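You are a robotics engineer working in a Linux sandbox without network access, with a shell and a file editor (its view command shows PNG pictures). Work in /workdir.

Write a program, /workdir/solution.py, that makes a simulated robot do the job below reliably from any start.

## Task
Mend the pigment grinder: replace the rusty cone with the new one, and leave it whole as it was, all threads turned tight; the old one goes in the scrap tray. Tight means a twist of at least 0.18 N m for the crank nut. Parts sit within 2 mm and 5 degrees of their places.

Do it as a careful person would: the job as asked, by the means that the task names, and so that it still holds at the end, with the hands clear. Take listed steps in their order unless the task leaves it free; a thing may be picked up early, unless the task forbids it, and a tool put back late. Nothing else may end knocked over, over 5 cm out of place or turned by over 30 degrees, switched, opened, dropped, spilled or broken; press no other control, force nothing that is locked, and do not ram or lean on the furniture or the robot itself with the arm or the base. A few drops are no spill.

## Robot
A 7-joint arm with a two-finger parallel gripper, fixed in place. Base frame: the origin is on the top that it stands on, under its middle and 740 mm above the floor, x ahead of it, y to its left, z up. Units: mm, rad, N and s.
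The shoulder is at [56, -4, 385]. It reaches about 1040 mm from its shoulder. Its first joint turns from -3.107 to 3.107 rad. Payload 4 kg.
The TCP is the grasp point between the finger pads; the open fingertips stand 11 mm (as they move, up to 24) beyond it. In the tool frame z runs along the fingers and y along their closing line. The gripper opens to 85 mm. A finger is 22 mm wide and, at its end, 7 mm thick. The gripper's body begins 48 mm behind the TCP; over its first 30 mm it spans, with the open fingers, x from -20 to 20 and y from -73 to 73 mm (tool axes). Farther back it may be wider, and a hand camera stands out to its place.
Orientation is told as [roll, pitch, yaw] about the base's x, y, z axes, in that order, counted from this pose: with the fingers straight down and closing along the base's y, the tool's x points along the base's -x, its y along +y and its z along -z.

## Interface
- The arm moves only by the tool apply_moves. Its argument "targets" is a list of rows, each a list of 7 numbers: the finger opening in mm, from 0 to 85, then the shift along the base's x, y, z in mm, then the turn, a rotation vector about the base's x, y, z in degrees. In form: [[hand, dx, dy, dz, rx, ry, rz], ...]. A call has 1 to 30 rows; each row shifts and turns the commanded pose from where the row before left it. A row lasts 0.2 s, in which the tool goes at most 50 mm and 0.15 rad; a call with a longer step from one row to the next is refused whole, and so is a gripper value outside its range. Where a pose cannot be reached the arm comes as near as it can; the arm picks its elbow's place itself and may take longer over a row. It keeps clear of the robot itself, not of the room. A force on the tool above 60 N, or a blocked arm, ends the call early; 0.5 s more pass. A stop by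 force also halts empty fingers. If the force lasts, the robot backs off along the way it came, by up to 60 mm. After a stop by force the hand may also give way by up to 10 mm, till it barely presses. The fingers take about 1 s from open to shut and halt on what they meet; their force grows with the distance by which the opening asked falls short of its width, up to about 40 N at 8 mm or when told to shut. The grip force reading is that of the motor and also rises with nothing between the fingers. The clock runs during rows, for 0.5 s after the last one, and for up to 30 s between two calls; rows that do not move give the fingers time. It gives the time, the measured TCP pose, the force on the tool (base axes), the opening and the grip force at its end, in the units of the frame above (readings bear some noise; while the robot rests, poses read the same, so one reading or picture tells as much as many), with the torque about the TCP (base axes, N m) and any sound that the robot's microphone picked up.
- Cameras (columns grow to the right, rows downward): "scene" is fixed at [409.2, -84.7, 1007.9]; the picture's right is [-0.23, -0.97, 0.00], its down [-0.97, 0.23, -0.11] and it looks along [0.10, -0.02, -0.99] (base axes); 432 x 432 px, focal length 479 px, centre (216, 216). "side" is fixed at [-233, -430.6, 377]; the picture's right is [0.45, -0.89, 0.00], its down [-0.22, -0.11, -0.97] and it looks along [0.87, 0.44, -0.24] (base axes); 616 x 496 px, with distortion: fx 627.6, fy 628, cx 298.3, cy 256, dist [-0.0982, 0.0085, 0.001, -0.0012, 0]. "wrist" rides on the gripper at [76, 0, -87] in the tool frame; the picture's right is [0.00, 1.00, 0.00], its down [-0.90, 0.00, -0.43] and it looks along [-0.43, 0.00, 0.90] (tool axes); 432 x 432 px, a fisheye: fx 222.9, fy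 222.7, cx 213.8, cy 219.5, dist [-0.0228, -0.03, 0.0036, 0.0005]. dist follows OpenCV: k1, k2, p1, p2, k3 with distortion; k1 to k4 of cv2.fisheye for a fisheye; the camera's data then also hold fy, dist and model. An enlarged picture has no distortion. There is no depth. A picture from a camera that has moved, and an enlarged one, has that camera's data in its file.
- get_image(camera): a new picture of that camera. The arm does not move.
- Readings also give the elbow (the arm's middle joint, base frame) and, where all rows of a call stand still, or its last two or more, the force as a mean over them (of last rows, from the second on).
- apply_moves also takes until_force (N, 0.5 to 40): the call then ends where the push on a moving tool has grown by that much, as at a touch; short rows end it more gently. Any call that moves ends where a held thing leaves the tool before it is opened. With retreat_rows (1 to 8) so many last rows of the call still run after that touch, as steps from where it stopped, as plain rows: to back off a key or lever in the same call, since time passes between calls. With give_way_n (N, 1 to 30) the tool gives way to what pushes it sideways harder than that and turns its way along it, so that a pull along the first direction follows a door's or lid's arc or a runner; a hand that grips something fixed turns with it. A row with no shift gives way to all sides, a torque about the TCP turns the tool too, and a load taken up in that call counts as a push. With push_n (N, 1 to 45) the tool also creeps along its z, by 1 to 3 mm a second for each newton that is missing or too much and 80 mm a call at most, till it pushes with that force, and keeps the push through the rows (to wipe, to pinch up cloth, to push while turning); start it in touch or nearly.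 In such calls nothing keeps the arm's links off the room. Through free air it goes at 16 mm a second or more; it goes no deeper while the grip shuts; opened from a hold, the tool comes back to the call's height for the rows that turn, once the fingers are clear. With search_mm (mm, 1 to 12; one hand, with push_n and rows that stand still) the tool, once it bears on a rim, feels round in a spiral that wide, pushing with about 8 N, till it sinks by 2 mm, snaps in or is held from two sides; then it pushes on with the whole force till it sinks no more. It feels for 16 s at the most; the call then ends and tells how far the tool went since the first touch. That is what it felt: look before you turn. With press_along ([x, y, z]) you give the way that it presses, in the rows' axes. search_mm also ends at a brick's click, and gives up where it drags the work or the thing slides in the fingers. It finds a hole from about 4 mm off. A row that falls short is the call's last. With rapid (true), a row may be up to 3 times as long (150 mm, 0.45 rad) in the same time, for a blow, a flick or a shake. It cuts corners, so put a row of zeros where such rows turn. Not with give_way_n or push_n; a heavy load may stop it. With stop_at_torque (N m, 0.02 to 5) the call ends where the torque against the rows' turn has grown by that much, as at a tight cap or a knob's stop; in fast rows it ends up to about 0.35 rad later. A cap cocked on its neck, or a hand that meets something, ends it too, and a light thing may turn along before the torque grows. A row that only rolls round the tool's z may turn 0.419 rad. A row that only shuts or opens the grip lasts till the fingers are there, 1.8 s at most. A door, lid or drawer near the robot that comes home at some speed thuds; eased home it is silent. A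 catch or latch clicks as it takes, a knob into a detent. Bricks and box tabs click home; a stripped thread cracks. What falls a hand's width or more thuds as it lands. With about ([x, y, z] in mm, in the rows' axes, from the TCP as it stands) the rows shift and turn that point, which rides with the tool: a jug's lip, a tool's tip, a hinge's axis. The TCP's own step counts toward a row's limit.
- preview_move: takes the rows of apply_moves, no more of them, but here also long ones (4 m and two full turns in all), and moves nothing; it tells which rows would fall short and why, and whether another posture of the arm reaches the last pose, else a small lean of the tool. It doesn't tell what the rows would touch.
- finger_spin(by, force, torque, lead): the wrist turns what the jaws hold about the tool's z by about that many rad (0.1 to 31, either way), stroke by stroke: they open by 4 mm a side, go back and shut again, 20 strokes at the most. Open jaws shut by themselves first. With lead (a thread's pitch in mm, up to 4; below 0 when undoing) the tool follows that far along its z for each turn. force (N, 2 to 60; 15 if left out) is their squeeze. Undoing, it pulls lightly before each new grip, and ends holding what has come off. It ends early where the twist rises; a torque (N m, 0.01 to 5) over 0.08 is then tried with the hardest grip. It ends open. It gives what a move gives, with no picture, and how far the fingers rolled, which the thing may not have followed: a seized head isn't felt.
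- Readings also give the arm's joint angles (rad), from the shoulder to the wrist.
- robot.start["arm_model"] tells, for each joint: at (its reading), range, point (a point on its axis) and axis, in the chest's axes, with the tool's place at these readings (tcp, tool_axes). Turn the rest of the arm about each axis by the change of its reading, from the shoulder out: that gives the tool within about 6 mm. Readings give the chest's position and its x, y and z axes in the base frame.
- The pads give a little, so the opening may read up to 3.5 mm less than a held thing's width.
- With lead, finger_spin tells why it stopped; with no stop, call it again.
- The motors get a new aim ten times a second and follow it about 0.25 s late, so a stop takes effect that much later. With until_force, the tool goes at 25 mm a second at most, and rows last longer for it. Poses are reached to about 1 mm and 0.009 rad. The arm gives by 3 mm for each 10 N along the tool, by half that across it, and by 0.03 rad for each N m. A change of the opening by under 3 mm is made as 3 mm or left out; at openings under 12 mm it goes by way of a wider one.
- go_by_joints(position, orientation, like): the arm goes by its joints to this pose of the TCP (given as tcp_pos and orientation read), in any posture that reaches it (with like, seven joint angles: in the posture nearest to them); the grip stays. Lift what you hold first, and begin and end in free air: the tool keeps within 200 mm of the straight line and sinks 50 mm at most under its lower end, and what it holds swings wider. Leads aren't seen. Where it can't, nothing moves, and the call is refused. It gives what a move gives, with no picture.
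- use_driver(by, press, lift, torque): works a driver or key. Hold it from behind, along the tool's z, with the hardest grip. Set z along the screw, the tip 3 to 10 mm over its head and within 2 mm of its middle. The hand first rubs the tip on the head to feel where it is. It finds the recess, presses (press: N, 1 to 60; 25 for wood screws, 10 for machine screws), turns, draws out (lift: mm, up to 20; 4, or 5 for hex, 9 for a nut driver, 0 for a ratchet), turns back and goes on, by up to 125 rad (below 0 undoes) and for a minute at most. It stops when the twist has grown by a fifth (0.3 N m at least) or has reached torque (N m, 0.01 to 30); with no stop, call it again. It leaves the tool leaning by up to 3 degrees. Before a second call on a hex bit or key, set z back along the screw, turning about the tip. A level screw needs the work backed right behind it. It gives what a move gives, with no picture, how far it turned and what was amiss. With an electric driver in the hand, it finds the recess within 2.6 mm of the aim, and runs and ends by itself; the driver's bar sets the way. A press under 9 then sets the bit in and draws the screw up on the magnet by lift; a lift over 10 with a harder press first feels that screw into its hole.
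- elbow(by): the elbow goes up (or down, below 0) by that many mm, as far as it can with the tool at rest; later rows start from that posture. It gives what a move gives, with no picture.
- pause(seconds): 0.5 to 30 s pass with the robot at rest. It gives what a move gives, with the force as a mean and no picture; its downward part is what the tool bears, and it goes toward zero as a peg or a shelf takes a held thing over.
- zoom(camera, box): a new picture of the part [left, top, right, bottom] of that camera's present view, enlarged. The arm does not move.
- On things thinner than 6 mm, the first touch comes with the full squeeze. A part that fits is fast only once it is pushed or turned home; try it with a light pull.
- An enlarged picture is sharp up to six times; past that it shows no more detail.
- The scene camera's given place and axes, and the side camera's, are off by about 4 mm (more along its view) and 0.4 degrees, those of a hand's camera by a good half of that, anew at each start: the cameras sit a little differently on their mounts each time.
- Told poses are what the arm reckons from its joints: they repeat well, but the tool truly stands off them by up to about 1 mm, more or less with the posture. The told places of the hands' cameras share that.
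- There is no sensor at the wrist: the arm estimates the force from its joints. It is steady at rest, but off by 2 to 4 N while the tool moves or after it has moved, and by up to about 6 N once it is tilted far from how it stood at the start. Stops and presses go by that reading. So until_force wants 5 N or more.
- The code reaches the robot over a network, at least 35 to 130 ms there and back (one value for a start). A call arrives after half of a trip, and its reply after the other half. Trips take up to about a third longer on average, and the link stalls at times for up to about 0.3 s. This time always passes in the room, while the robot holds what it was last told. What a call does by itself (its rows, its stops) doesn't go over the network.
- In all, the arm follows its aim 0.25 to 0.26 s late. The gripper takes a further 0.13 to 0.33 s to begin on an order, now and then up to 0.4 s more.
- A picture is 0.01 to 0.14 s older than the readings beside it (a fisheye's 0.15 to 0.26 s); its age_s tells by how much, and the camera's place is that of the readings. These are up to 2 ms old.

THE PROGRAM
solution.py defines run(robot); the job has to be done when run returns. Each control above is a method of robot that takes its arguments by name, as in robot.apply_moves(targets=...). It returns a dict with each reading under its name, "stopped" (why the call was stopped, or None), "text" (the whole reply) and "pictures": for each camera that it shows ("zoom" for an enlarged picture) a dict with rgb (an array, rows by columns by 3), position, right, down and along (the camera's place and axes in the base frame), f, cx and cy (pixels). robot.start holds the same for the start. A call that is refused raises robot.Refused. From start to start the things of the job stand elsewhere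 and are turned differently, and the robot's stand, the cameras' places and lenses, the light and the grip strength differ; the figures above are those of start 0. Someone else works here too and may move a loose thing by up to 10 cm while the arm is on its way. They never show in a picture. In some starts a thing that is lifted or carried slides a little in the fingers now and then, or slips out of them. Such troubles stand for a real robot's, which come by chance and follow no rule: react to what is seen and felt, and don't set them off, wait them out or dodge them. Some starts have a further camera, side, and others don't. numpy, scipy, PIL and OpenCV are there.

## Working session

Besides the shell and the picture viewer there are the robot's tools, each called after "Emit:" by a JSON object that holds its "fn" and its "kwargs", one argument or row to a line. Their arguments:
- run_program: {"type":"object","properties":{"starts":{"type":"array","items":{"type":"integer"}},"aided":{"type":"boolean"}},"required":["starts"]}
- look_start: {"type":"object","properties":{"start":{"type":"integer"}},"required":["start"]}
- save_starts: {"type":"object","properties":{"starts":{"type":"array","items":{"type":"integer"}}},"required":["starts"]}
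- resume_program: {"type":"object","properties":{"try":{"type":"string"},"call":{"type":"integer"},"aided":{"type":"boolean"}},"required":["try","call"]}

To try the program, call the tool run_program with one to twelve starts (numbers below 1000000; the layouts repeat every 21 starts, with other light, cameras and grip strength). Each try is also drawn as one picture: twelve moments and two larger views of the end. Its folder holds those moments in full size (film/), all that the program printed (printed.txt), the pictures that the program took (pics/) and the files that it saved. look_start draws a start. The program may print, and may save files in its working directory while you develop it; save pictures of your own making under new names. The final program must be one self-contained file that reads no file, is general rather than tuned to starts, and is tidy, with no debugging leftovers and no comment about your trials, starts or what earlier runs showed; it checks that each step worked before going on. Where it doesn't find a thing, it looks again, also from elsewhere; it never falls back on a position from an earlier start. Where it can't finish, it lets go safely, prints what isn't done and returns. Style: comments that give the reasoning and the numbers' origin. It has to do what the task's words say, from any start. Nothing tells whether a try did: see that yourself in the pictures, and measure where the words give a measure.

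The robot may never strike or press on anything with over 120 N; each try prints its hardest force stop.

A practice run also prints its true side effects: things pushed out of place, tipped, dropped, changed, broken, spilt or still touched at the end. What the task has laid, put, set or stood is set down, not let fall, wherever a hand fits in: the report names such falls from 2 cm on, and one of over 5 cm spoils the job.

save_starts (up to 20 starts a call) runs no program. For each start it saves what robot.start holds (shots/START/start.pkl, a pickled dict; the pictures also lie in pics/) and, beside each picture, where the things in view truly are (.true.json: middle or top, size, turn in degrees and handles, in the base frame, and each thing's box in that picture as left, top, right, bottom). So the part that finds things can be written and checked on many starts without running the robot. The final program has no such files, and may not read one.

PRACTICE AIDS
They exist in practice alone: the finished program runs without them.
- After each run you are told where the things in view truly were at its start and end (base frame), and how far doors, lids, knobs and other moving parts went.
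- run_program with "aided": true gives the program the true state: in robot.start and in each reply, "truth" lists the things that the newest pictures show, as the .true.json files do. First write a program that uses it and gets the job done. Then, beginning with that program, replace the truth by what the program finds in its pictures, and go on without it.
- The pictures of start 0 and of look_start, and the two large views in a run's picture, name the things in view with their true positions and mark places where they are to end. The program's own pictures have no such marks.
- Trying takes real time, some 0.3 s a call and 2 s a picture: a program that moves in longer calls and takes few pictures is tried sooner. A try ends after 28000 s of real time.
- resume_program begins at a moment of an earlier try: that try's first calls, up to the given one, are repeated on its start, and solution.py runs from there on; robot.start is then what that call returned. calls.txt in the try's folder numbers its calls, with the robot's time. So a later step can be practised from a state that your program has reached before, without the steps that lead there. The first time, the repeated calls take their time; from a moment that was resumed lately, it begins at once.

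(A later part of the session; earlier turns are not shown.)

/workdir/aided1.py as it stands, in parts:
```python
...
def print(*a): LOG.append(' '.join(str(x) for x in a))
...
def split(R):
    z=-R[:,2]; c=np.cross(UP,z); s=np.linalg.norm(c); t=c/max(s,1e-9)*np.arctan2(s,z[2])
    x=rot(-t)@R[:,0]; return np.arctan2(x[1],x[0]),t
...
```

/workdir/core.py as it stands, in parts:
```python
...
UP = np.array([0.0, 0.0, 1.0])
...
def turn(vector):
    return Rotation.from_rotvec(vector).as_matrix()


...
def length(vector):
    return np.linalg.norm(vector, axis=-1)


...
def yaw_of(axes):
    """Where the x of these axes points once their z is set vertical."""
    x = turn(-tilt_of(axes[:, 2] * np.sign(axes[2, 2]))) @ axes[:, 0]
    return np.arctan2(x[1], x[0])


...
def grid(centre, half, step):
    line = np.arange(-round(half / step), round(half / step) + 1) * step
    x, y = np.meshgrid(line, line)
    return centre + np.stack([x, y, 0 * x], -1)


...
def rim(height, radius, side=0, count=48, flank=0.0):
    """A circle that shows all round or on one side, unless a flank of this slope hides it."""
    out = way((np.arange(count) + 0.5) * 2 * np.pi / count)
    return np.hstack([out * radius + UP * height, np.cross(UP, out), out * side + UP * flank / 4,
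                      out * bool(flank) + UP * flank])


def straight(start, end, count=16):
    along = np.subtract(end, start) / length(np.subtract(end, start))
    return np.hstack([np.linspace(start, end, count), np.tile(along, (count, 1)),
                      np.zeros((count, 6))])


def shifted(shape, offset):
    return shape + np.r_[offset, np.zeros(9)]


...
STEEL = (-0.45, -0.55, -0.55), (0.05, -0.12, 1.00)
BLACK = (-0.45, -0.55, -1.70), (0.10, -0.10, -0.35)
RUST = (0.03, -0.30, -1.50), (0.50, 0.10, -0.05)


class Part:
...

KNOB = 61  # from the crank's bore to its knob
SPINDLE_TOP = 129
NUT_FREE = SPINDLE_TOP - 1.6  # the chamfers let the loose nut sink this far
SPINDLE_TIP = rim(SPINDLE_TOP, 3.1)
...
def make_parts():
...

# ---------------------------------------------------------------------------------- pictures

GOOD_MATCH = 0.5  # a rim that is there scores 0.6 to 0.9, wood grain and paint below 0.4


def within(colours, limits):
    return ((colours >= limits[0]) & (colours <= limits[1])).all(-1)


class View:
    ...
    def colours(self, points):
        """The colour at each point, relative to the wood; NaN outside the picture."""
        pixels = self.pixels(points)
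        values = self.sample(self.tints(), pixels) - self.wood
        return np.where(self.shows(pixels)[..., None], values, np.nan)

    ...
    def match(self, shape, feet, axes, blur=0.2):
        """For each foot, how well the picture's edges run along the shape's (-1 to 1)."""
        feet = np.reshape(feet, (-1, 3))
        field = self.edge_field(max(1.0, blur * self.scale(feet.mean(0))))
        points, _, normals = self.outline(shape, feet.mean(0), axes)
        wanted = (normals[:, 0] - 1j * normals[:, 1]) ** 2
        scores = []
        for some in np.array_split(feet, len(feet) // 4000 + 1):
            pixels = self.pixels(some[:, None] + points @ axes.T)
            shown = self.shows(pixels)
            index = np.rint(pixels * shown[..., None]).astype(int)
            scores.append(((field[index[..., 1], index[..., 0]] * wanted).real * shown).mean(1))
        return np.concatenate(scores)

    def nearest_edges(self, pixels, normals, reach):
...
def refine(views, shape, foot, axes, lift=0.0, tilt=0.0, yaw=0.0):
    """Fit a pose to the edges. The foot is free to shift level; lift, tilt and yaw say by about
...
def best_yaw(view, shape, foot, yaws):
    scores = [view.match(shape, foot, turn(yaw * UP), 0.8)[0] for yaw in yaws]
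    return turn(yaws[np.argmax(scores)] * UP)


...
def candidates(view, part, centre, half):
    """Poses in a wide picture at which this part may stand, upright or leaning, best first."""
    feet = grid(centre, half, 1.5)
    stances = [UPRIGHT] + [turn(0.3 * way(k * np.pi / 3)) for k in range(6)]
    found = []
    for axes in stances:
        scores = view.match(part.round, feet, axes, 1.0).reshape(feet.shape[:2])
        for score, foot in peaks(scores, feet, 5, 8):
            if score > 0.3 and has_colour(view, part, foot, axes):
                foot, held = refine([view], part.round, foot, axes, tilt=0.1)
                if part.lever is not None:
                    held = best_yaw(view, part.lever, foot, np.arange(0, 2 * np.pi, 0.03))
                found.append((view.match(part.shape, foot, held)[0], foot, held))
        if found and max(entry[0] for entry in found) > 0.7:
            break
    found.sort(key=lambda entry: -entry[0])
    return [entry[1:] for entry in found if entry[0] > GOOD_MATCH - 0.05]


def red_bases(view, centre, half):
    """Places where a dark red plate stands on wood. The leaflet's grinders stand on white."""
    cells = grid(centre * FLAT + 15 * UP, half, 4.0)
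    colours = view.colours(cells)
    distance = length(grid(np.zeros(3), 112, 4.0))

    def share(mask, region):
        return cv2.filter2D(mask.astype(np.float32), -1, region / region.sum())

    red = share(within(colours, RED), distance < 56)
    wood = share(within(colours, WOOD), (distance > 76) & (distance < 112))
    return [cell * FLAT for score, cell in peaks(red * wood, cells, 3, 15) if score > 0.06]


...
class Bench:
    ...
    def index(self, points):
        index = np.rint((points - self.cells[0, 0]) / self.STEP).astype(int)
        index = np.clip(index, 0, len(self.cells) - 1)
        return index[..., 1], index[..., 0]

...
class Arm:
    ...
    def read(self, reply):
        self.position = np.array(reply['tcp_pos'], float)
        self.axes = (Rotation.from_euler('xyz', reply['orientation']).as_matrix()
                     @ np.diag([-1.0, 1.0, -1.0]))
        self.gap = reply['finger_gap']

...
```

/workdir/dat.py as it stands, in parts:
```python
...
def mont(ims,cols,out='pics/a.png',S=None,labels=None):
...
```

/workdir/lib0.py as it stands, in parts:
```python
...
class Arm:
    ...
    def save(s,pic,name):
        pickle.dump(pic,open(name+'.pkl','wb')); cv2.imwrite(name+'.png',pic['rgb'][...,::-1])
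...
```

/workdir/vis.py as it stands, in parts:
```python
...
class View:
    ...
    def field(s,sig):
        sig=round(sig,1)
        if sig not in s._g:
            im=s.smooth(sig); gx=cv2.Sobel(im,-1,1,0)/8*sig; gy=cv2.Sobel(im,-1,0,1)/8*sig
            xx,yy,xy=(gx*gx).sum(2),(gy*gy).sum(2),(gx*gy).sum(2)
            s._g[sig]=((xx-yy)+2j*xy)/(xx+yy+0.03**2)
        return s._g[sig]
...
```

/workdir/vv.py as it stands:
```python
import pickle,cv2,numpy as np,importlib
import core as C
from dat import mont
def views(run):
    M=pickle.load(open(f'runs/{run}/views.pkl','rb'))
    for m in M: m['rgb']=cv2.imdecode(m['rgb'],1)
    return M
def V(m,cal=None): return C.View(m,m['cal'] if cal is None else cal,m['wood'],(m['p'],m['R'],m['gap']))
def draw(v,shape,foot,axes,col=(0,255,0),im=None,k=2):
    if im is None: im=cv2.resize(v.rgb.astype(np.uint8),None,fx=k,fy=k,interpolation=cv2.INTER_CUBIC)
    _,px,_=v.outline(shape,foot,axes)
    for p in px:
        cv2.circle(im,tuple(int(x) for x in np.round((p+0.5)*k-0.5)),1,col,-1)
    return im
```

View /workdir/runs/027_start69/film.png

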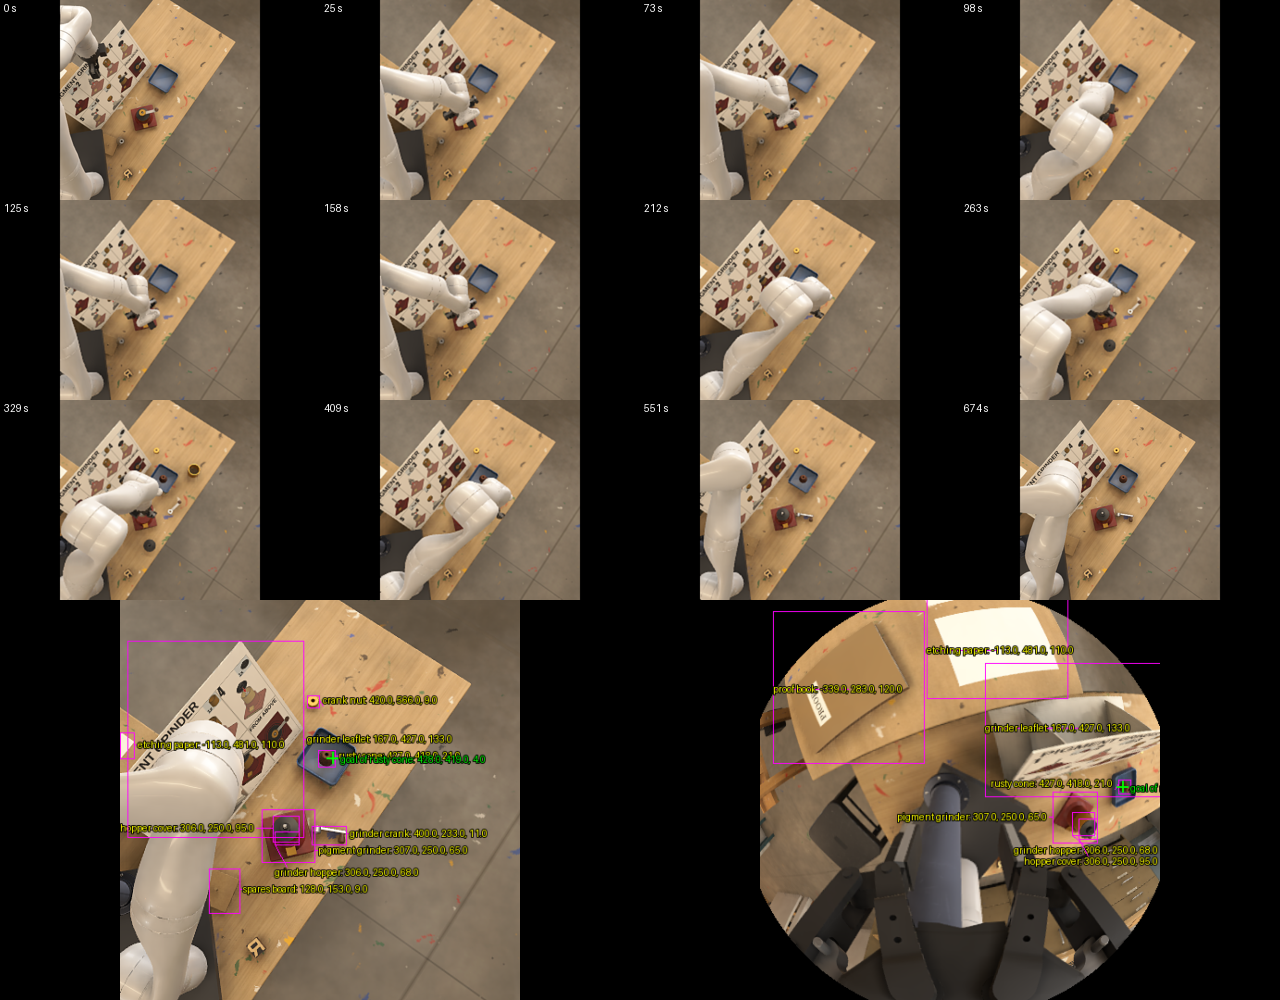

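```bash
cd /workdir; python - <<'E'
import glob,cv2,numpy as np
fs=sorted(glob.glob('runs/027_start69/pics/*_zoom.png'))
calls=[l.split() for l in open('runs/027_start69/calls.txt') if 'zoom' in l]
print(len(fs),len(calls))
sel=[(f,c) for f,c in zip(fs,calls) if 276<=int(c[0])<=292][:8]
ims=[]
for f,c in sel:
    im=cv2.resize(cv2.imread(f),(432,432)); cv2.putText(im,c[0],(5,20),0,0.7,(255,255,255),2); ims.append(im)
cv2.imwrite('pics/s69.png',np.vstack([np.hstack(ims[:4]),np.hstack(ims[4:8])]))
E
```

```text
105 105
```

View /workdir/pics/s69.png

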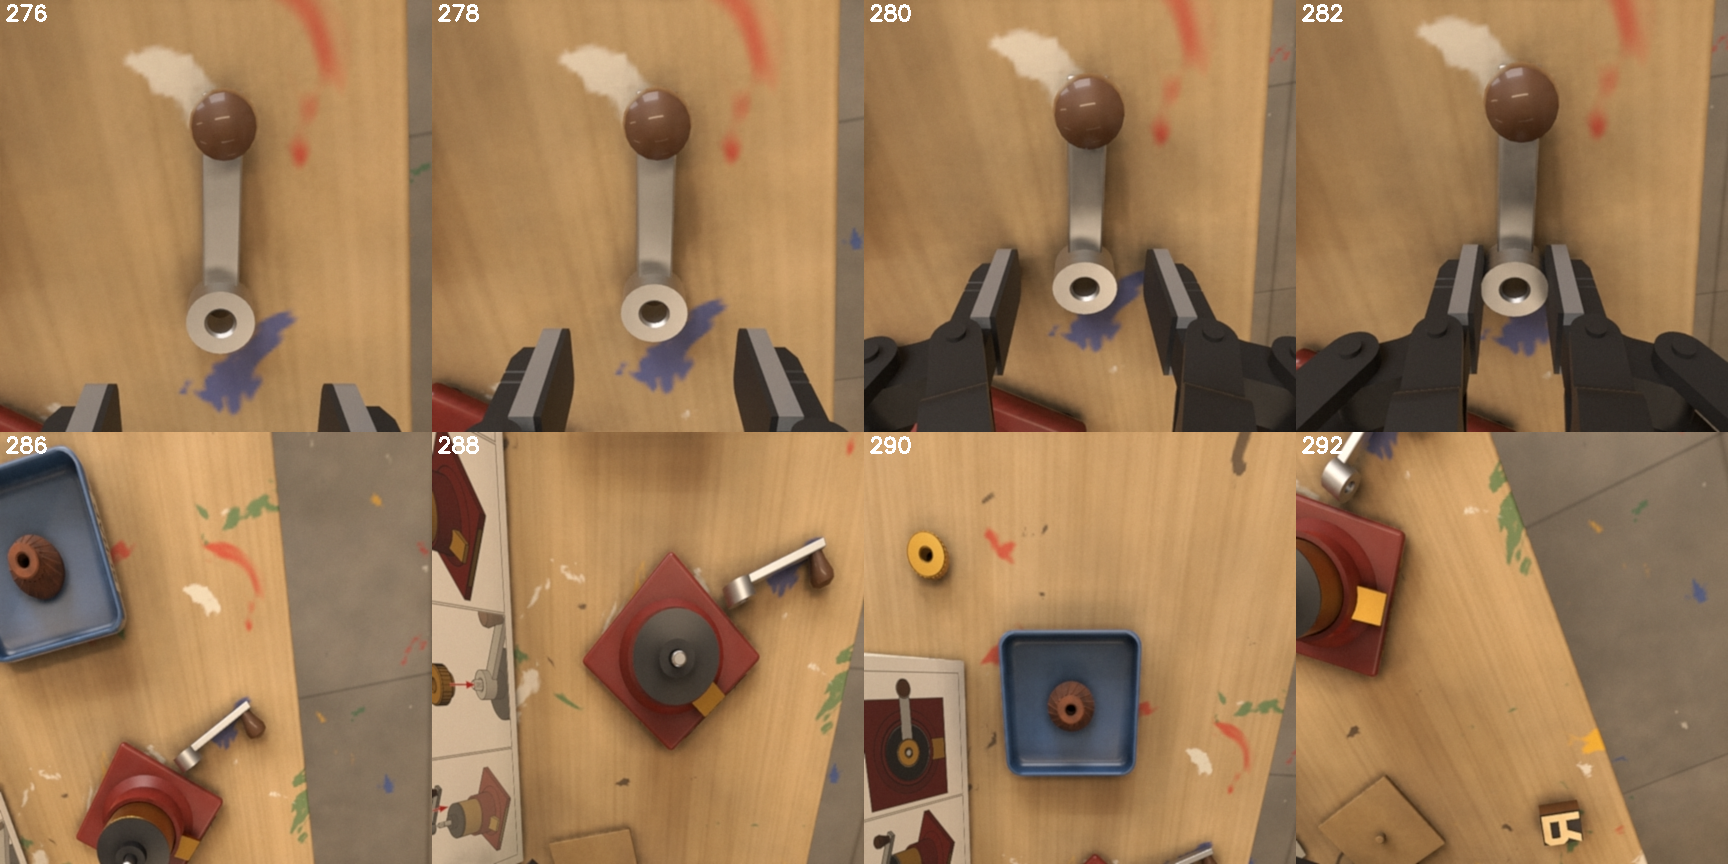

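```bash
cd /workdir; for f in runs/01[2-9]_*/log.txt runs/02[12]_*/log.txt; do grep -n "slipped" $f | while read l; do n=${l%%:*}; echo "$f $l" | cut -c1-110; sed -n "$((n-1))p" $f | cut -c1-170; sed -n "$((n+1)),$((n+9))p" $f | grep -m1 "measure\|MOVED" | cut -c1-170; done; done; cat x_tumble.py; ls -d runs/01[67]*
```

```text
runs/012_start10/log.txt 36:  206  !! Mishap the crank slipped out of the fingers
  206  .c120 6 until_f=25 (319.50 361.40 160.00) F (0.00 -1.00 -1.10) tz 0.04 gap 10.00 heard: thud | stopped in row 6: the held thing left the tool; the commanded pose i
  207   !! MOVED grinder crank (354.00 505.00 17.00) -104.00 -> (357.00 505.00 15.00) -106.00 0
runs/012_start12/log.txt 51:  232  !! Mishap the cover slipped out of the fingers
  232  .c141 11 until_f=25 (224.60 480.10 139.30) F (-0.60 -1.10 -0.20) tz -0.37 gap 9.40 stopped in row 5: the held thing left the tool; the commanded pose is now the me
runs/012_start7/log.txt 31:  182  !! Mishap the nut slipped out of the fingers
  182  .c110 7 until_f=7 (358.10 -145.00 40.90) F (-0.70 -1.30 -0.50) tz 0.01 gap 16.30 stopped in row 2: the held thing left the tool; the commanded pose is now the meas
  192   measure nut True v20 0.78 [360.4 -148.6 0.3] R(0.0,0.0,y-0.0) err[2.4 -0.6 0.3] ttilt 0 tyaw -11.0
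runs/012_start7/log.txt 107:  314  !! Mishap the rusty cone slipped out of the fingers
  314  .c218 6  (618.20 -2.30 228.90) F (-0.50 -0.70 0.00) tz 0.04 gap 9.90 heard: thud | stopped in row 5: the held thing left the tool; the commanded pose is now the me
  322   measure rusty cone True v55 0.74 [591.8 -28.1 1.0] R(0.0,0.0,y-0.0) err[1.8 -0.1 1.0] ttilt 0 tyaw -31.0
runs/018_start0/log.txt 132:  412  !! Mishap the cover slipped out of the fingers
  412  .c261 6  (560.40 15.80 125.60) F (2.00 0.00 0.20) tz 0.15 gap 9.20 stopped in row 4: the held thing left the tool
  420   measure cover True v71 0.84 [561.9 15.6 -0.3] R(0.0,0.0,y-0.0) err[-0.1 -0.4 -0.3] ttilt 0 tyaw -17.0
runs/018_start10/log.txt 21:  183  !! Mishap the nut slipped out of the fingers
  183  .c100 6  (432.80 414.20 101.40) F (-1.30 -2.00 0.20) tz 0.11 gap 16.50 heard: thud | stopped in row 3: the held thing left the tool
  192   measure nut True v18 0.78 [434.7 416.3 -0.3] R(0.0,0.0,y0.0) err[-1.3 0.3 -0.3] ttilt 0 tyaw 110.0
runs/018_start10/log.txt 64:  258  !! Mishap the cover slipped out of the fingers
  258  .c161 11 until_f=25 (318.10 359.50 139.90) F (-1.00 -1.90 -0.40) tz 0.08 gap 9.20 stopped in row 5: the held thing left the tool
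  264    measure cover True v39 0.69 [318.5 360.9 84.5] R(0.0,0.0,y0.0) err[-1.5 0.9 0.5] ttilt 0 tyaw 77.0
runs/018_start12/log.txt 84:  286  !! Mishap the rusty cone slipped out of the fingers
  286  .c186 18 until_f=25 (224.50 480.50 117.00) F (-0.30 -0.30 -0.30) tz -0.31 gap 10.40 stopped in row 5: the held thing left the tool
  292    measure rusty cone False v46 0.53 [224.9 481.1 47.1] R(0.0,0.0,y-0.0) err[0.9 0.1 1.1] ttilt 0 tyaw 139.0
runs/018_start7/log.txt 51:  230  !! Mishap the cover slipped out of the fingers
  230  .c141 11 until_f=25 (487.60 -90.80 139.60) F (-0.40 -2.70 -1.30) tz -0.01 gap 9.70 stopped in row 5: the held thing left the tool
  235    measure cover True v32 0.63 [488.1 -91.7 83.1] R(0.0,0.0,y0.0) err[1.1 0.3 -0.9] ttilt 0 tyaw -30.0
runs/021_start28/log.txt 70:  256  !! Mishap the hopper slipped out of the fingers
  256  .c166 12  (719.20 148.50 199.50) F (0.70 0.50 0.00) tz 0.16 gap 44.40 heard: thud | stopped in row 12: the held thing left the tool
  265   measure hopper True v39 0.85 [715.2 136.2 0.4] R(0.0,0.0,y0.0) err[0.2 -0.8 0.4] ttilt 0 tyaw -2.0
runs/022_start43/log.txt 39:  204  !! Mishap the crank slipped out of the fingers
  204  .c121 7  (585.10 -175.10 175.10) F (-1.40 -0.10 0.60) tz 0.16 gap 9.50 heard: thud | stopped in row 7: the held thing left the tool
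  218   measure crank False v25 0.28 [540.3 -141.6 8.5] R(0.0,0.0,y-26.5) err[-1.6 -6.6 12.5] ttilt 84 tyaw -31.0
runs/022_start57/log.txt 88:  297  !! Mishap the rusty cone slipped out of the fingers
  297  .c184 18 until_f=15 (431.10 -16.20 131.10) F (0.30 -0.80 0.20) tz -0.22 gap 10.40 stopped in row 8: the held thing left the tool
  302    measure rusty cone True v46 0.51 [432.5 -16.4 47.1] R(0.0,0.0,y0.0) err[0.5 0.6 1.1] ttilt 0 tyaw -6.0
runs/022_start57/log.txt 193:  494   !! Mishap the nut slipped out of the fingers
  494   .c343 7  (686.50 173.90 121.40) F (0.90 1.10 -0.70) tz -0.17 gap 15.60 stopped in row 5: the held thing left the tool
  504   measure nut True v101 0.81 [689.4 170.5 1.2] R(0.0,0.0,y0.0) err[0.4 0.5 1.2] ttilt 0 tyaw 34.0

def _run(robot):
    j=Job(robot); a=j.arm; j.attempt(j.survey); rng=np.random.default_rng(int(abs(j.spindle[0]*977+j.spindle[1]*31))); out=[]
    j.attempt(lambda: j.park(j.nut))
    for part in (j.crank,j.cover,j.hopper,j.rusty):
        for rep in range(2):
            try:
                if part is j.nut and part in j.stack: j.unscrew()
                j.attempt(lambda: j.pick(part))
                a.carry(j.spindle+UP*CARRY_HEIGHT,j.upright_axes(a.azimuth(j.spindle)))
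                d=way(a.azimuth(j.spindle)+rng.choice([0,np.pi])+rng.uniform(-.9,.9)); moving=rng.random()<.6; off=rng.uniform(0,25) if moving else rng.uniform(8,60)
                a.carry(j.spindle+UP*CARRY_HEIGHT+d*off); a.held=None; a.opening=part.opening
                if moving: a.move(a.aim+d*128,step=32)
                else: a.fingers(part.opening)
            except Mishap as e: out.append('real '+str(e))
            part.lost=True; part.foot=j.spindle.copy(); robot.pause(seconds=2)
            j.look_down(j.spindle,400); t=_T[_N[part.name]]; c=np.array(t['centre'],float)
            out.append('%s %s%d:d%d z%d t%d'%(part.name[:5],'m' if moving else 's',off,length((c-j.spindle)*FLAT),t['foot_top_z'][0],t['tilt']))
            _log('DROP',out[-1],str(t))
            if c[2]<-20: break
            if t['tilt']>8:
                j.look_down(c*FLAT,150); ax=tool_axes(a.azimuth(c),a.lean(c))
                for side in (-35,35):
                    p=c-ax[:,2]*130+ax[:,1]*side; p[2]=max(p[2],185) if length((p-j.spindle)*FLAT)<170 else p[2]
                    j.travel(p,ax); a.look(c,part.extent()+8)
                break
            if rep==1 and length((c-j.spindle)*FLAT)<40:
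                try: j.attempt(lambda: j.park(part))
                except Failure: pass
        if length((c-j.spindle)*FLAT)<45 and part.lost: break
    print(' | '.join(out))
runs/016_start0
runs/016_start10
runs/016_start13
runs/016_start19
runs/016_start3
runs/016_start4
runs/016_start5
runs/016_start6
runs/017_start0
runs/017_start13
runs/017_start19
runs/017_start3
runs/017_start5
runs/017_start6
```

```bash
cd /workdir; for d in runs/022_start*; do echo -n "$d "; grep -o "crank angle [-0-9.]*" $d/log.txt | tr '\n' ' '; grep "sight crank True" $d/log.txt | tail -1 | sed 's/.*R(/R(/' | tr '\n' ' '; grep "tighten " $d/log.txt | tail -1 | sed 's/.*((/((/'; done; for d in runs/021_start*; do echo -n "$d "; grep -o "crank angle [-0-9.]*" $d/log.txt | tr '\n' ' '; grep "sight crank True" $d/log.txt | tail -1 | sed 's/.*R(/R(/' | tr '\n' ' '; grep "tighten " $d/log.txt | tail -1 | sed 's/.*((/((/'; done
```

```text
runs/022_start42 crank angle -11.28 R(0.0,0.0,y-12.3) err[-0.2 -0.3 3.0] ttilt 3 tyaw -12.0 ((120.00 78.00) (106.00 -13.00) (0.00 -11.00)) (-11.00 -11.00 -11.00)
runs/022_start43 crank angle 31.40 R(0.0,0.0,y32.4) err[-0.4 -0.7 3.0] ttilt 3 tyaw 32.0 runs/022_start46 crank angle 19.80 R(0.0,0.0,y20.7) err[-0.2 1.3 3.0] ttilt 3 tyaw 20.0 ((120.00 121.00) (106.00 20.00) (0.00 20.00)) (20.00 20.00 20.00)
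runs/022_start48 crank angle 3.35 R(0.0,0.0,y4.8) err[0.1 -0.4 4.0] ttilt 3 tyaw 4.0 ((120.00 109.00) (106.00 4.00) (0.00 4.00)) (4.00 4.00 4.00)
runs/022_start51 crank angle 50.22 R(0.0,0.0,y49.9) err[-0.9 -0.8 3.0] ttilt 3 tyaw 50.0 ((120.00 150.00) (106.00 49.00) (0.00 50.00)) (50.00 50.00 50.00)
runs/022_start52 crank angle 81.55 R(0.0,0.0,y81.3) err[0.6 -0.1 3.0] ttilt 3 tyaw 81.0 ((120.00 -178.00) (106.00 81.00) (0.00 81.00)) (81.00 81.00 81.00)
runs/022_start54 crank angle 133.90 R(0.0,0.0,y134.4) err[0.4 1.1 3.0] ttilt 3 tyaw 134.0 ((120.00 -130.00) (106.00 133.00) (0.00 135.00)) (135.00 135.00 135.00)
runs/022_start55 crank angle 112.92 R(0.0,0.0,y112.6) err[-0.2 0.1 3.0] ttilt 3 tyaw 112.0 ((120.00 -137.00) (106.00 113.00) (0.00 113.00)) (113.00 113.00 113.00)
runs/022_start56 crank angle 26.34 R(0.0,0.0,y25.8) err[-0.5 0.6 3.0] ttilt 3 tyaw 26.0 ((120.00 134.00) (106.00 26.00) (0.00 26.00)) (26.00 26.00 26.00)
runs/022_start57 crank angle -4.59 R(0.0,0.0,y-5.3) err[-0.0 0.9 3.0] ttilt 3 tyaw -5.0 ((120.00 99.00) (106.00 -6.00) (0.00 -4.00)) (-4.00 -4.00 -4.00)
runs/022_start60 crank angle 46.14 R(0.0,0.0,y47.6) err[0.0 0.9 3.0] ttilt 3 tyaw 47.0 ((120.00 147.00) (106.00 48.00) (0.00 47.00)) (47.00 47.00 47.00)
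runs/022_start61 crank angle 116.51 R(0.0,0.0,y117.1) err[0.7 0.9 3.0] ttilt 3 tyaw 117.0 ((120.00 -139.00) (106.00 117.00) (0.00 117.00)) (117.00 117.00 117.00)
runs/021_start24 crank angle 47.59 R(0.0,0.0,y48.5) err[-0.5 0.8 3.0] ttilt 3 tyaw 49.0 ((120.00 131.00) (106.00 49.00) (0.00 47.00)) (47.00 47.00 47.00)
runs/021_start26 crank angle 32.80 R(0.0,0.0,y34.4) err[-1.1 -1.1 3.0] ttilt 3 tyaw 34.0 ((120.00 136.00) (106.00 34.00) (0.00 33.00)) (33.00 33.00 33.00)
runs/021_start27 crank angle 3.69 R(0.0,0.0,y5.3) err[0.2 0.1 3.0] ttilt 3 tyaw 5.0 ((120.00 105.00) (106.00 5.00) (0.00 4.00)) (4.00 4.00 4.00)
runs/021_start28 crank angle -20.78 R(0.0,0.0,y-20.5) err[-0.9 -0.6 3.0] ttilt 3 tyaw -21.0 ((120.00 85.00) (106.00 -21.00) (0.00 -20.00)) (-20.00 -20.00 -20.00)
runs/021_start29 crank angle 90.99 R(0.0,0.0,y91.9) err[0.7 -0.2 3.0] ttilt 3 tyaw 91.0 ((120.00 -175.00) (106.00 91.00) (0.00 91.00)) (91.00 91.00 91.00)
runs/021_start32 crank angle -6.50 R(0.0,0.0,y-6.6) err[-1.0 0.5 3.0] ttilt 3 tyaw -6.0 ((120.00 93.00) (106.00 -6.00) (0.00 -7.00)) (-7.00 -7.00 -7.00)
runs/021_start33 crank angle 134.44 R(0.0,0.0,y135.5) err[0.6 -0.3 3.0] ttilt 3 tyaw 136.0 ((120.00 -129.00) (106.00 135.00) (0.00 135.00)) (135.00 135.00 135.00)
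runs/021_start34 crank angle 113.05 R(0.0,0.0,y111.9) err[0.7 -1.0 3.0] ttilt 3 tyaw 113.0 ((120.00 -142.00) (106.00 116.00) (0.00 115.00)) (113.00 113.00 113.00)
runs/021_start37 crank angle 74.08 R(0.0,0.0,y75.0) err[-0.8 -0.2 4.0] ttilt 3 tyaw 75.0 ((120.00 175.00) (106.00 75.00) (0.00 74.00)) (74.00 74.00 74.00)
runs/021_start38 crank angle 29.66 R(0.0,0.0,y30.2) err[-1.2 -0.7 3.0] ttilt 3 tyaw 29.0 ((120.00 135.00) (106.00 29.00) (0.00 29.00)) (29.00 29.00 29.00)
runs/021_start39 crank angle 46.38 R(0.0,0.0,y47.7) err[-0.1 -0.2 3.0] ttilt 3 tyaw 48.0 ((120.00 145.00) (106.00 48.00) (0.00 47.00)) (47.00 47.00 47.00)
runs/021_start40 crank angle 117.27 R(0.0,0.0,y117.3) err[-0.1 -0.4 3.0] ttilt 3 tyaw 118.0 ((120.00 -136.00) (106.00 117.00) (0.00 117.00)) (117.00 117.00 117.00)
```

```bash
cd /workdir; for d in runs/01[67]_*; do echo -n "$d: "; grep -v mishaps $d/printed.txt | cut -c1-330; done; cat dat.py | head -30
```

```text
runs/016_start0: in min
    return _wrapreduction(a, np.minimum, 'min', axis, None, out,
                          keepdims=keepdims, initial=initial, where=where)
    return ufunc.reduce(obj, axis, dtype, out, **passkwargs)
           ~~~~~~~~~~~~^^^^^^^^^^^^^^^^^^^^^^^^^^^^^^^^^^^^^
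ValueError: setting an array element with a sequence. The requested array has an inhomogeneous shape after 1 dimensions. The detected shape was (16,) + inhomogeneous part.

runs/016_start10: in min
    return _wrapreduction(a, np.minimum, 'min', axis, None, out,
                          keepdims=keepdims, initial=initial, where=where)
    return ufunc.reduce(obj, axis, dtype, out, **passkwargs)
           ~~~~~~~~~~~~^^^^^^^^^^^^^^^^^^^^^^^^^^^^^^^^^^^^^
ValueError: setting an array element with a sequence. The requested array has an inhomogeneous shape after 1 dimensions. The detected shape was (16,) + inhomogeneous part.

runs/016_start13: in min
    return _wrapreduction(a, np.minimum, 'min', axis, None, out,
                          keepdims=keepdims, initial=initial, where=where)
    return ufunc.reduce(obj, axis, dtype, out, **passkwargs)
           ~~~~~~~~~~~~^^^^^^^^^^^^^^^^^^^^^^^^^^^^^^^^^^^^^
ValueError: setting an array element with a sequence. The requested array has an inhomogeneous shape after 1 dimensions. The detected shape was (16,) + inhomogeneous part.

runs/016_start19: in min
    return _wrapreduction(a, np.minimum, 'min', axis, None, out,
                          keepdims=keepdims, initial=initial, where=where)
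    return ufunc.reduce(obj, axis, dtype, out, **passkwargs)
           ~~~~~~~~~~~~^^^^^^^^^^^^^^^^^^^^^^^^^^^^^^^^^^^^^
ValueError: setting an array element with a sequence. The requested array has an inhomogeneous shape after 1 dimensions. The detected shape was (16,) + inhomogeneous part.

runs/016_start3: in min
    return _wrapreduction(a, np.minimum, 'min', axis, None, out,
                          keepdims=keepdims, initial=initial, where=where)
    return ufunc.reduce(obj, axis, dtype, out, **passkwargs)
           ~~~~~~~~~~~~^^^^^^^^^^^^^^^^^^^^^^^^^^^^^^^^^^^^^
ValueError: setting an array element with a sequence. The requested array has an inhomogeneous shape after 1 dimensions. The detected shape was (16,) + inhomogeneous part.

runs/016_start4: in min
    return _wrapreduction(a, np.minimum, 'min', axis, None, out,
                          keepdims=keepdims, initial=initial, where=where)
    return ufunc.reduce(obj, axis, dtype, out, **passkwargs)
           ~~~~~~~~~~~~^^^^^^^^^^^^^^^^^^^^^^^^^^^^^^^^^^^^^
ValueError: setting an array element with a sequence. The requested array has an inhomogeneous shape after 1 dimensions. The detected shape was (16,) + inhomogeneous part.

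runs/016_start5: in min
    return _wrapreduction(a, np.minimum, 'min', axis, None, out,
                          keepdims=keepdims, initial=initial, where=where)
    return ufunc.reduce(obj, axis, dtype, out, **passkwargs)
           ~~~~~~~~~~~~^^^^^^^^^^^^^^^^^^^^^^^^^^^^^^^^^^^^^
ValueError: setting an array element with a sequence. The requested array has an inhomogeneous shape after 1 dimensions. The detected shape was (16,) + inhomogeneous part.

runs/016_start6: in min
    return _wrapreduction(a, np.minimum, 'min', axis, None, out,
                          keepdims=keepdims, initial=initial, where=where)
    return ufunc.reduce(obj, axis, dtype, out, **passkwargs)
           ~~~~~~~~~~~~^^^^^^^^^^^^^^^^^^^^^^^^^^^^^^^^^^^^^
ValueError: setting an array element with a sequence. The requested array has an inhomogeneous shape after 1 dimensions. The detected shape was (16,) + inhomogeneous part.

runs/017_start0: crank s17:d116 z-16 t167 | cover s58:d71 z-9 t29 | hoppe m4:d1 z46 t0 | hoppe s35:d2091 z-750 t90 | rusty m1:d123 z-13 t109
runs/017_start13: crank s8:d144 z-17 t166 | cover s31:d143 z0 t0 | cover m22:d62 z-7 t24 | hoppe m20:d131 z-6 t90 | rusty s58:d550 z-740 t0
runs/017_start19: crank m7:d168 z0 t0 | crank m7:d87 z-17 t166 | cover m17:d1265 z-740 t180 | hoppe m9:d201 z-8 t90 | rusty s57:d976 z-753 t109
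runs/017_start3: crank s54:d99 z-5 t84 | cover s41:d104 z0 t180 | hoppe m14:d1130 z-746 t90 | rusty m6:d109 z-13 t109
runs/017_start5: crank m7:d288 z-745 t84 | cover m4:d558 z-740 t0 | hoppe m4:d151 z-4 t160 | rusty m21:d104 z-13 t109
runs/017_start6: crank s23:d116 z-5 t84 | cover m12:d75 z0 t180 | hoppe s9:d0 z46 t0 | hoppe m12:d175 z0 t180 | rusty s34:d118 z-15 t110
import pickle,glob,cv2,numpy as np
def load(f):
    d=pickle.load(open(f,'rb')); d['rgb']=cv2.imdecode(d['rgb'],1); d['file']=f; return d
def mont(ims,cols,out='pics/a.png',S=None,labels=None):
    o=[]
    for k,i in enumerate(ims):
        i=np.ascontiguousarray(i[...,::-1]) if i.ndim==3 else cv2.cvtColor(i,cv2.COLOR_GRAY2BGR)
        if S: 
            f=S/max(i.shape[:2]); i=cv2.resize(i,None,fx=f,fy=f,interpolation=cv2.INTER_AREA if f<1 else cv2.INTER_CUBIC); c=np.zeros((S,S,3),np.uint8); c[:i.shape[0],:i.shape[1]]=i[:S,:S]; i=c
        if labels: cv2.putText(i,labels[k],(3,12),0,0.42,(0,255,255),1)
        o.append(i)
    while len(o)%cols: o.append(o[0]*0)
    cv2.imwrite(out,np.vstack([np.hstack(o[i:i+cols]) for i in range(0,len(o),cols)]))
def lab(f): return f.replace('runs/','').replace('_start','s').replace('.pkl','')
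```

```bash
cd /workdir; cat > q7.py <<'E'
from vv import *
ims=[];labs=[]
for run in ('017_start3','017_start6','022_start43','017_start0','017_start13','017_start19'):
    M=views(run); n=0
    for k,m in enumerate(M):
        t=m['truth'].get('grinder crank')
        if t and t['tilt']>30 and m['held'] is None and C.length((np.array(t['centre'])-m['point'])*C.FLAT)<60 and n<4:
            if n==0: print(run,t)
            ims.append(m['rgb']); labs.append(f"{run} {k} {m['tag']}"); n+=1
    while n<4: ims.append(ims[0]*0); labs.append(''); n+=1
mont(ims,8,'pics/q7.png',S=240,labels=labs)
E
python q7.py
```

```text
017_start3 {'name': 'grinder crank', 'centre': [553.0, -93.0, 11.0], 'size': [81.0, 23.0, 30.0], 'yaw': 64.0, 'tilt': 84, 'foot_top_z': [-5.0, 27.0]}
017_start6 {'name': 'grinder crank', 'centre': [406.0, 187.0, 11.0], 'size': [81.0, 23.0, 30.0], 'yaw': -80.0, 'tilt': 84, 'foot_top_z': [-5.0, 27.0]}
022_start43 {'name': 'grinder crank', 'centre': [567.0, -150.0, 11.0], 'size': [81.0, 23.0, 30.0], 'yaw': -31.0, 'tilt': 84, 'foot_top_z': [-5.0, 27.0]}
017_start0 {'name': 'grinder crank', 'centre': [551.0, -11.0, 8.0], 'size': [81.0, 23.0, 30.0], 'yaw': 175.0, 'tilt': 167, 'foot_top_z': [-16.0, 33.0]}
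017_start13 {'name': 'grinder crank', 'centre': [288.0, 628.0, 8.0], 'size': [81.0, 23.0, 30.0], 'yaw': -107.0, 'tilt': 166, 'foot_top_z': [-17.0, 33.0]}
017_start19 {'name': 'grinder crank', 'centre': [145.0, 482.0, 8.0], 'size': [81.0, 23.0, 30.0], 'yaw': -56.0, 'tilt': 166, 'foot_top_z': [-17.0, 33.0]}
```

View /workdir/pics/q7.png

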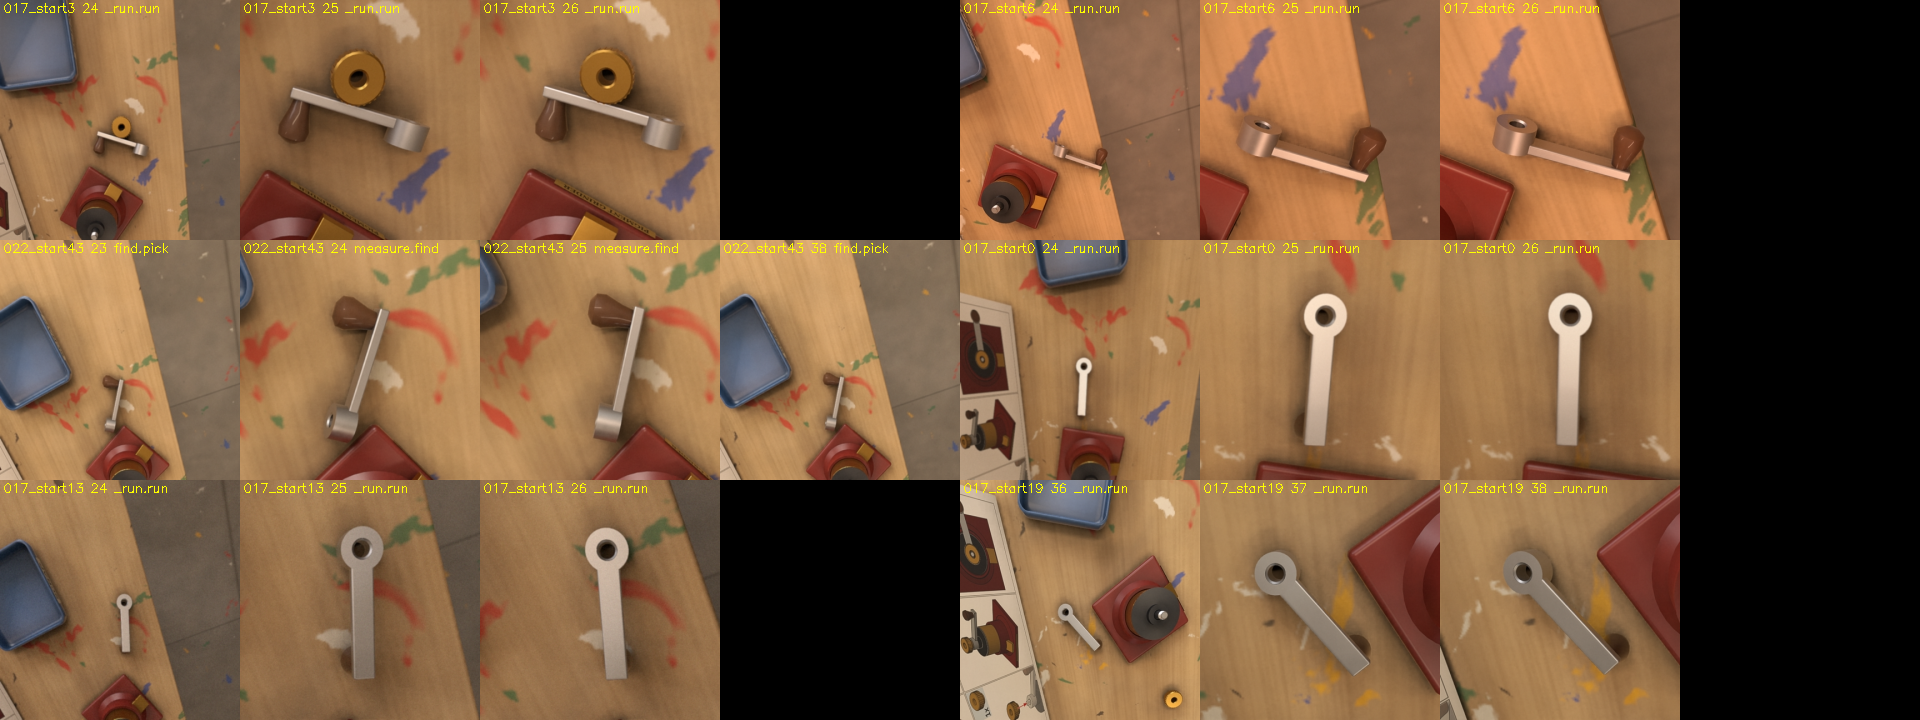

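```bash
cd /workdir; cat > q8.py <<'E'
from vv import *
import glob
P=C.make_parts(); cr=P[4]; face=C.shifted(C.rim(28,4.5),(C.KNOB,0,0))[:,:3]
allc=[]
for run in sorted(glob.glob('runs/02[12]_*')+glob.glob('runs/018_*')):
    M=views(run[5:]); cs=[]
    for k,m in enumerate(M[:-1]):
        if m['tag'].startswith('sight.pick') and M[k+1]['parts']['crank'][0] is not None and C.length(m['point']-M[k+1]['parts']['crank'][0])<36 and C.length(m['point']-M[k+1]['parts']['crank'][0])>31:
            f,a=M[k+1]['parts']['crank']; v=V(m)
            if v.match(cr.shape,f,a,0.3)[0]>0.45: cs.append(v.colours(f+face@a.T))
    if cs:
        c=np.concatenate(cs); allc+=cs; print(run[5:],len(cs),np.nanpercentile(c,[20,80],axis=0).round(2).T.tolist())
np.save('knob.npy',np.array(allc))
E
python q8.py
```

```text
018_start0 6 [[0.08, 0.2], [-0.12, 0.05], [-0.91, -0.47]]
018_start1 6 [[0.09, 0.2], [-0.12, 0.04], [-0.73, -0.31]]
018_start10 6 [[0.09, 0.19], [-0.12, 0.04], [-0.68, -0.25]]
018_start11 3 [[0.08, 0.17], [-0.15, -0.0], [-0.5, -0.15]]
018_start12 3 [[0.1, 0.2], [-0.1, 0.04], [-0.86, -0.5]]
018_start14 6 [[0.09, 0.19], [-0.12, 0.04], [-0.86, -0.43]]
018_start15 6 [[0.09, 0.2], [-0.12, 0.05], [-0.93, -0.5]]
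018_start2 6 [[0.09, 0.19], [-0.11, 0.04], [-0.85, -0.49]]
018_start4 6 [[0.09, 0.2], [-0.1, 0.04], [-0.95, -0.53]]
018_start7 6 [[0.08, 0.19], [-0.13, 0.04], [-0.91, -0.45]]
018_start8 3 [[0.08, 0.18], [-0.11, 0.04], [-0.99, -0.51]]
018_start9 6 [[0.09, 0.18], [-0.11, 0.03], [-0.81, -0.44]]
021_start24 6 [[0.1, 0.19], [-0.12, 0.02], [-0.68, -0.31]]
021_start26 6 [[0.08, 0.19], [-0.11, 0.05], [-0.93, -0.47]]
021_start27 6 [[0.09, 0.19], [-0.12, 0.04], [-0.76, -0.39]]
021_start28 6 [[0.09, 0.19], [-0.12, 0.03], [-0.59, -0.15]]
021_start29 6 [[0.09, 0.2], [-0.12, 0.04], [-0.84, -0.43]]
021_start32 6 [[0.08, 0.19], [-0.13, 0.03], [-0.45, -0.05]]
021_start33 6 [[0.1, 0.2], [-0.1, 0.05], [-0.97, -0.58]]
021_start34 6 [[0.09, 0.2], [-0.11, 0.04], [-0.91, -0.5]]
021_start37 6 [[0.09, 0.2], [-0.12, 0.05], [-0.79, -0.33]]
021_start38 6 [[0.1, 0.2], [-0.11, 0.04], [-0.8, -0.37]]
021_start39 6 [[0.09, 0.2], [-0.11, 0.04], [-0.92, -0.51]]
021_start40 6 [[0.09, 0.2], [-0.11, 0.05], [-0.94, -0.47]]
022_start42 6 [[0.08, 0.19], [-0.12, 0.05], [-0.93, -0.47]]
022_start43 3 [[0.11, 0.2], [-0.09, 0.03], [-0.74, -0.32]]
022_start46 6 [[0.1, 0.2], [-0.11, 0.02], [-0.78, -0.36]]
022_start48 6 [[0.08, 0.18], [-0.14, 0.04], [-0.83, -0.44]]
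022_start51 6 [[0.08, 0.18], [-0.12, 0.04], [-0.95, -0.55]]
022_start52 6 [[0.08, 0.19], [-0.12, 0.04], [-0.92, -0.51]]
022_start54 6 [[0.1, 0.2], [-0.12, 0.03], [-0.88, -0.49]]
022_start55 6 [[0.1, 0.2], [-0.11, 0.04], [-0.94, -0.48]]
022_start56 6 [[0.09, 0.2], [-0.12, 0.03], [-0.83, -0.41]]
022_start57 6 [[0.09, 0.18], [-0.12, 0.03], [-0.95, -0.55]]
022_start60 6 [[0.1, 0.2], [-0.11, 0.03], [-0.74, -0.27]]
022_start61 6 [[0.09, 0.19], [-0.11, 0.02], [-0.76, -0.31]]
```

```bash
cd /workdir; cp core.py core_v5.py; python - <<'E'
s=open('core.py').read()
def R(a,b):
    global s
    assert s.count(a)==1,(s.count(a),a)
    s=s.replace(a,b)
R("""RUST = (0.03, -0.30, -1.50), (0.50, 0.10, -0.05)
""","""RUST = (0.03, -0.30, -1.50), (0.50, 0.10, -0.05)
BROWN = (0.03, -0.25, -1.30), (0.30, 0.12, 0.20)
""")
R("""KNOB = 61  # from the crank's bore to its knob
""","""KNOB = 61  # from the crank's bore to its knob
KNOB_TOP = shifted(rim(28, 4.5), (KNOB, 0, 0))[:, :3]
""")
R("""

# ---------------------------------------------------------------------------------- pictures
""",'''

def laid(edges, up, front, point, height):
    """A shape as it lies with these of its directions up and along x, and this point of it so
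    high over the origin."""
    up = np.divide(up, length(up))
    left = np.cross(up, front) / length(np.cross(up, front))
    axes = np.column_stack([np.cross(left, up), left, up])
    shape = shifted(np.vstack(edges), np.negative(point)).reshape(-1, 4, 3) @ axes
    return shifted(shape.reshape(-1, 12), UP * height)


def tumbled_cranks():
    """The crank at rest on either side and on its back. A push along -x, over the origin, rolls
    it from its back to a side, and from there to its foot."""
    shapes = []
    for side in (-1, 1):
        hub = np.vstack([rim(0, 11, count=24), rim(14, 11, count=24)])
        edges = [hub[hub[:, 1] * side > 0], straight((KNOB - 3, 0, 30), (KNOB + 3, 0, 30), 4)]
        edges += [straight((14, 5.5 * side, z), (66, 5.5 * side, z)) for z in (0, 5)]
        for x in (-1, 1):
            edges += [straight((11 * x, 0, 6), (11 * x, 0, 13), 5),
                      straight((KNOB + 5 * x, 0, 8), (KNOB + 8.6 * x, 0, 21), 8)]
        shapes.append(laid(edges, (-0.08, side, 0.1), UP, (0, 0, 7), 11.7))
    hub = rim(0, 11, count=32)
    edges = [hub[hub[:, 0] < 9], rim(0, 5.3, count=16), straight((67, -4, 0), (67, 4, 0), 6)]
    edges += [straight((12, y, 0), (66, y, 0), 24) for y in (-5.5, 5.5)]
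    return shapes + [laid(edges, (0.24, 0, -1), (0, 1, 0), (40, 0, 0), 25.5)]


# ---------------------------------------------------------------------------------- pictures
''')
R("""            scores.append(((field[index[..., 1], index[..., 0]] * wanted).real * shown).mean(1))
        return np.concatenate(scores)
""","""            scores.append(((field[index[..., 1], index[..., 0]] * wanted).real * shown).sum(1))
        return np.concatenate(scores) / max(len(points), 1)
""")
R("""                    held = best_yaw(view, part.lever, foot, np.arange(0, 2 * np.pi, 0.03))
                found.append(""","""                    held = best_yaw(view, part.lever, foot, np.arange(0, 2 * np.pi, 0.03))
                    if within(view.colours(foot + KNOB_TOP @ held.T), BROWN).mean() < 0.3:
                        continue  # on its back the crank looks much the same, but for the knob
                found.append(""")
R("""def red_bases(view, centre, half):
""",'''def tumbled_crank(view, centre, half):
    """The best match of a crank that has fallen over: its score, origin and axes."""
    feet = grid(centre, half, 1.5)
    steel = within(view.colours(feet + 23 * UP), STEEL)
    feet = np.vstack([centre, feet[ndimage.binary_dilation(steel, iterations=2)]])
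    found = []
    for shape in tumbled_cranks():
        stances = turn(np.arange(0, 2 * np.pi, 0.05)[:, None] * UP)
        scores = np.array([view.match(shape, feet, axes, 1.0) for axes in stances])
        stance, foot = np.unravel_index(scores.argmax(), scores.shape)
        pose = refine([view], shape, feet[foot], stances[stance], yaw=0.05)
        found.append((view.match(shape, *pose, 0.3)[0], *pose))
    return max(found, key=lambda entry: entry[0])


def red_bases(view, centre, half):
''')
open('core.py','w').write(s)
E
cat > q9.py <<'E'
from vv import *
import time,json,glob
P=C.make_parts(); cr=P[4]; T=C.tumbled_cranks()
ims=[];labs=[]
def test(name,v,pt,half):
    t=time.process_time(); sc,f,a=C.tumbled_crank(v,pt*C.FLAT,half); dt=time.process_time()-t
    ss=[v.match(s,f,a,0.3)[0] for s in T]; k=int(np.argmax(ss))
    up=C.candidates(v,cr,pt*C.FLAT+3*C.UP,135) if half>100 else []
    print(name,'%.2f'%sc,np.round(ss,2),f.round(1),round(np.degrees(C.yaw_of(a))),'%.1fs'%dt,'upright cands',len(up))
    ims.append(draw(v,T[k],f,a,k=1)); labs.append(name)
for run,ks in (('017_start3',(24,25,26)),('017_start6',(24,25,26)),('022_start43',(23,24,25)),('017_start0',(24,25,26)),('017_start13',(24,25,26)),('017_start19',(36,37,38))):
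    M=views(run)
    for n,k in enumerate(ks): test(f'{run} {k}',V(M[k]),M[k]['point'],135 if n==0 else 45)
mont(ims,6,'pics/q9.png',S=330,labels=labs)
E
python q9.py
```

```text
017_start3 24 0.73 [ 0.73  0.18 -0.04] [ 548.6 -123.3    0. ] 154 48.4s upright cands 1
017_start3 25 0.67 [ 0.67  0.21 -0.03] [ 547.2 -124.7    0. ] 154 5.7s upright cands 0
017_start3 26 0.67 [ 0.67  0.19 -0.03] [ 547.  -125.7    0. ] 155 6.2s upright cands 0
017_start6 24 0.74 [0.74 0.19 0.04] [392.8 214.4   0. ] 10 81.7s upright cands 0
017_start6 25 0.76 [ 0.76  0.23 -0.03] [392.6 213.4   0. ] 10 7.5s upright cands 0
017_start6 26 0.82 [0.82 0.28 0.01] [393.2 213.6   0. ] 10 6.0s upright cands 0
022_start43 23 0.66 [0.66 0.21 0.  ] [ 538.  -141.8    0. ] 59 78.2s upright cands 1
022_start43 24 0.64 [ 0.64  0.27 -0.04] [ 537.7 -142.1    0. ] 60 4.8s upright cands 0
022_start43 25 0.67 [ 0.67  0.26 -0.02] [ 537.8 -141.8    0. ] 60 5.0s upright cands 0
017_start0 24 0.95 [0.22 0.21 0.95] [543.3 -11.2   0. ] 85 39.9s upright cands 0
017_start0 25 0.95 [0.07 0.1  0.95] [544.  -11.4   0. ] 85 6.3s upright cands 0
017_start0 26 0.98 [0.14 0.19 0.98] [544.1 -11.7   0. ] 86 6.8s upright cands 0
017_start13 24 0.97 [0.2  0.17 0.97] [287.4 622.6   0. ] 162 82.5s upright cands 0
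017_start13 25 0.89 [0.06 0.04 0.89] [286.7 623.2   0. ] 162 6.8s upright cands 0
017_start13 26 0.96 [0.1  0.07 0.96] [286.2 622.9   0. ] 163 6.8s upright cands 0
017_start19 36 0.97 [0.16 0.14 0.97] [147.1 475.5   0. ] -145 57.1s upright cands 0
017_start19 37 0.94 [0.05 0.08 0.94] [146.9 475.6   0. ] -146 6.7s upright cands 0
017_start19 38 0.83 [0.07 0.07 0.83] [147.4 475.5   0. ] -146 6.5s upright cands 0
```

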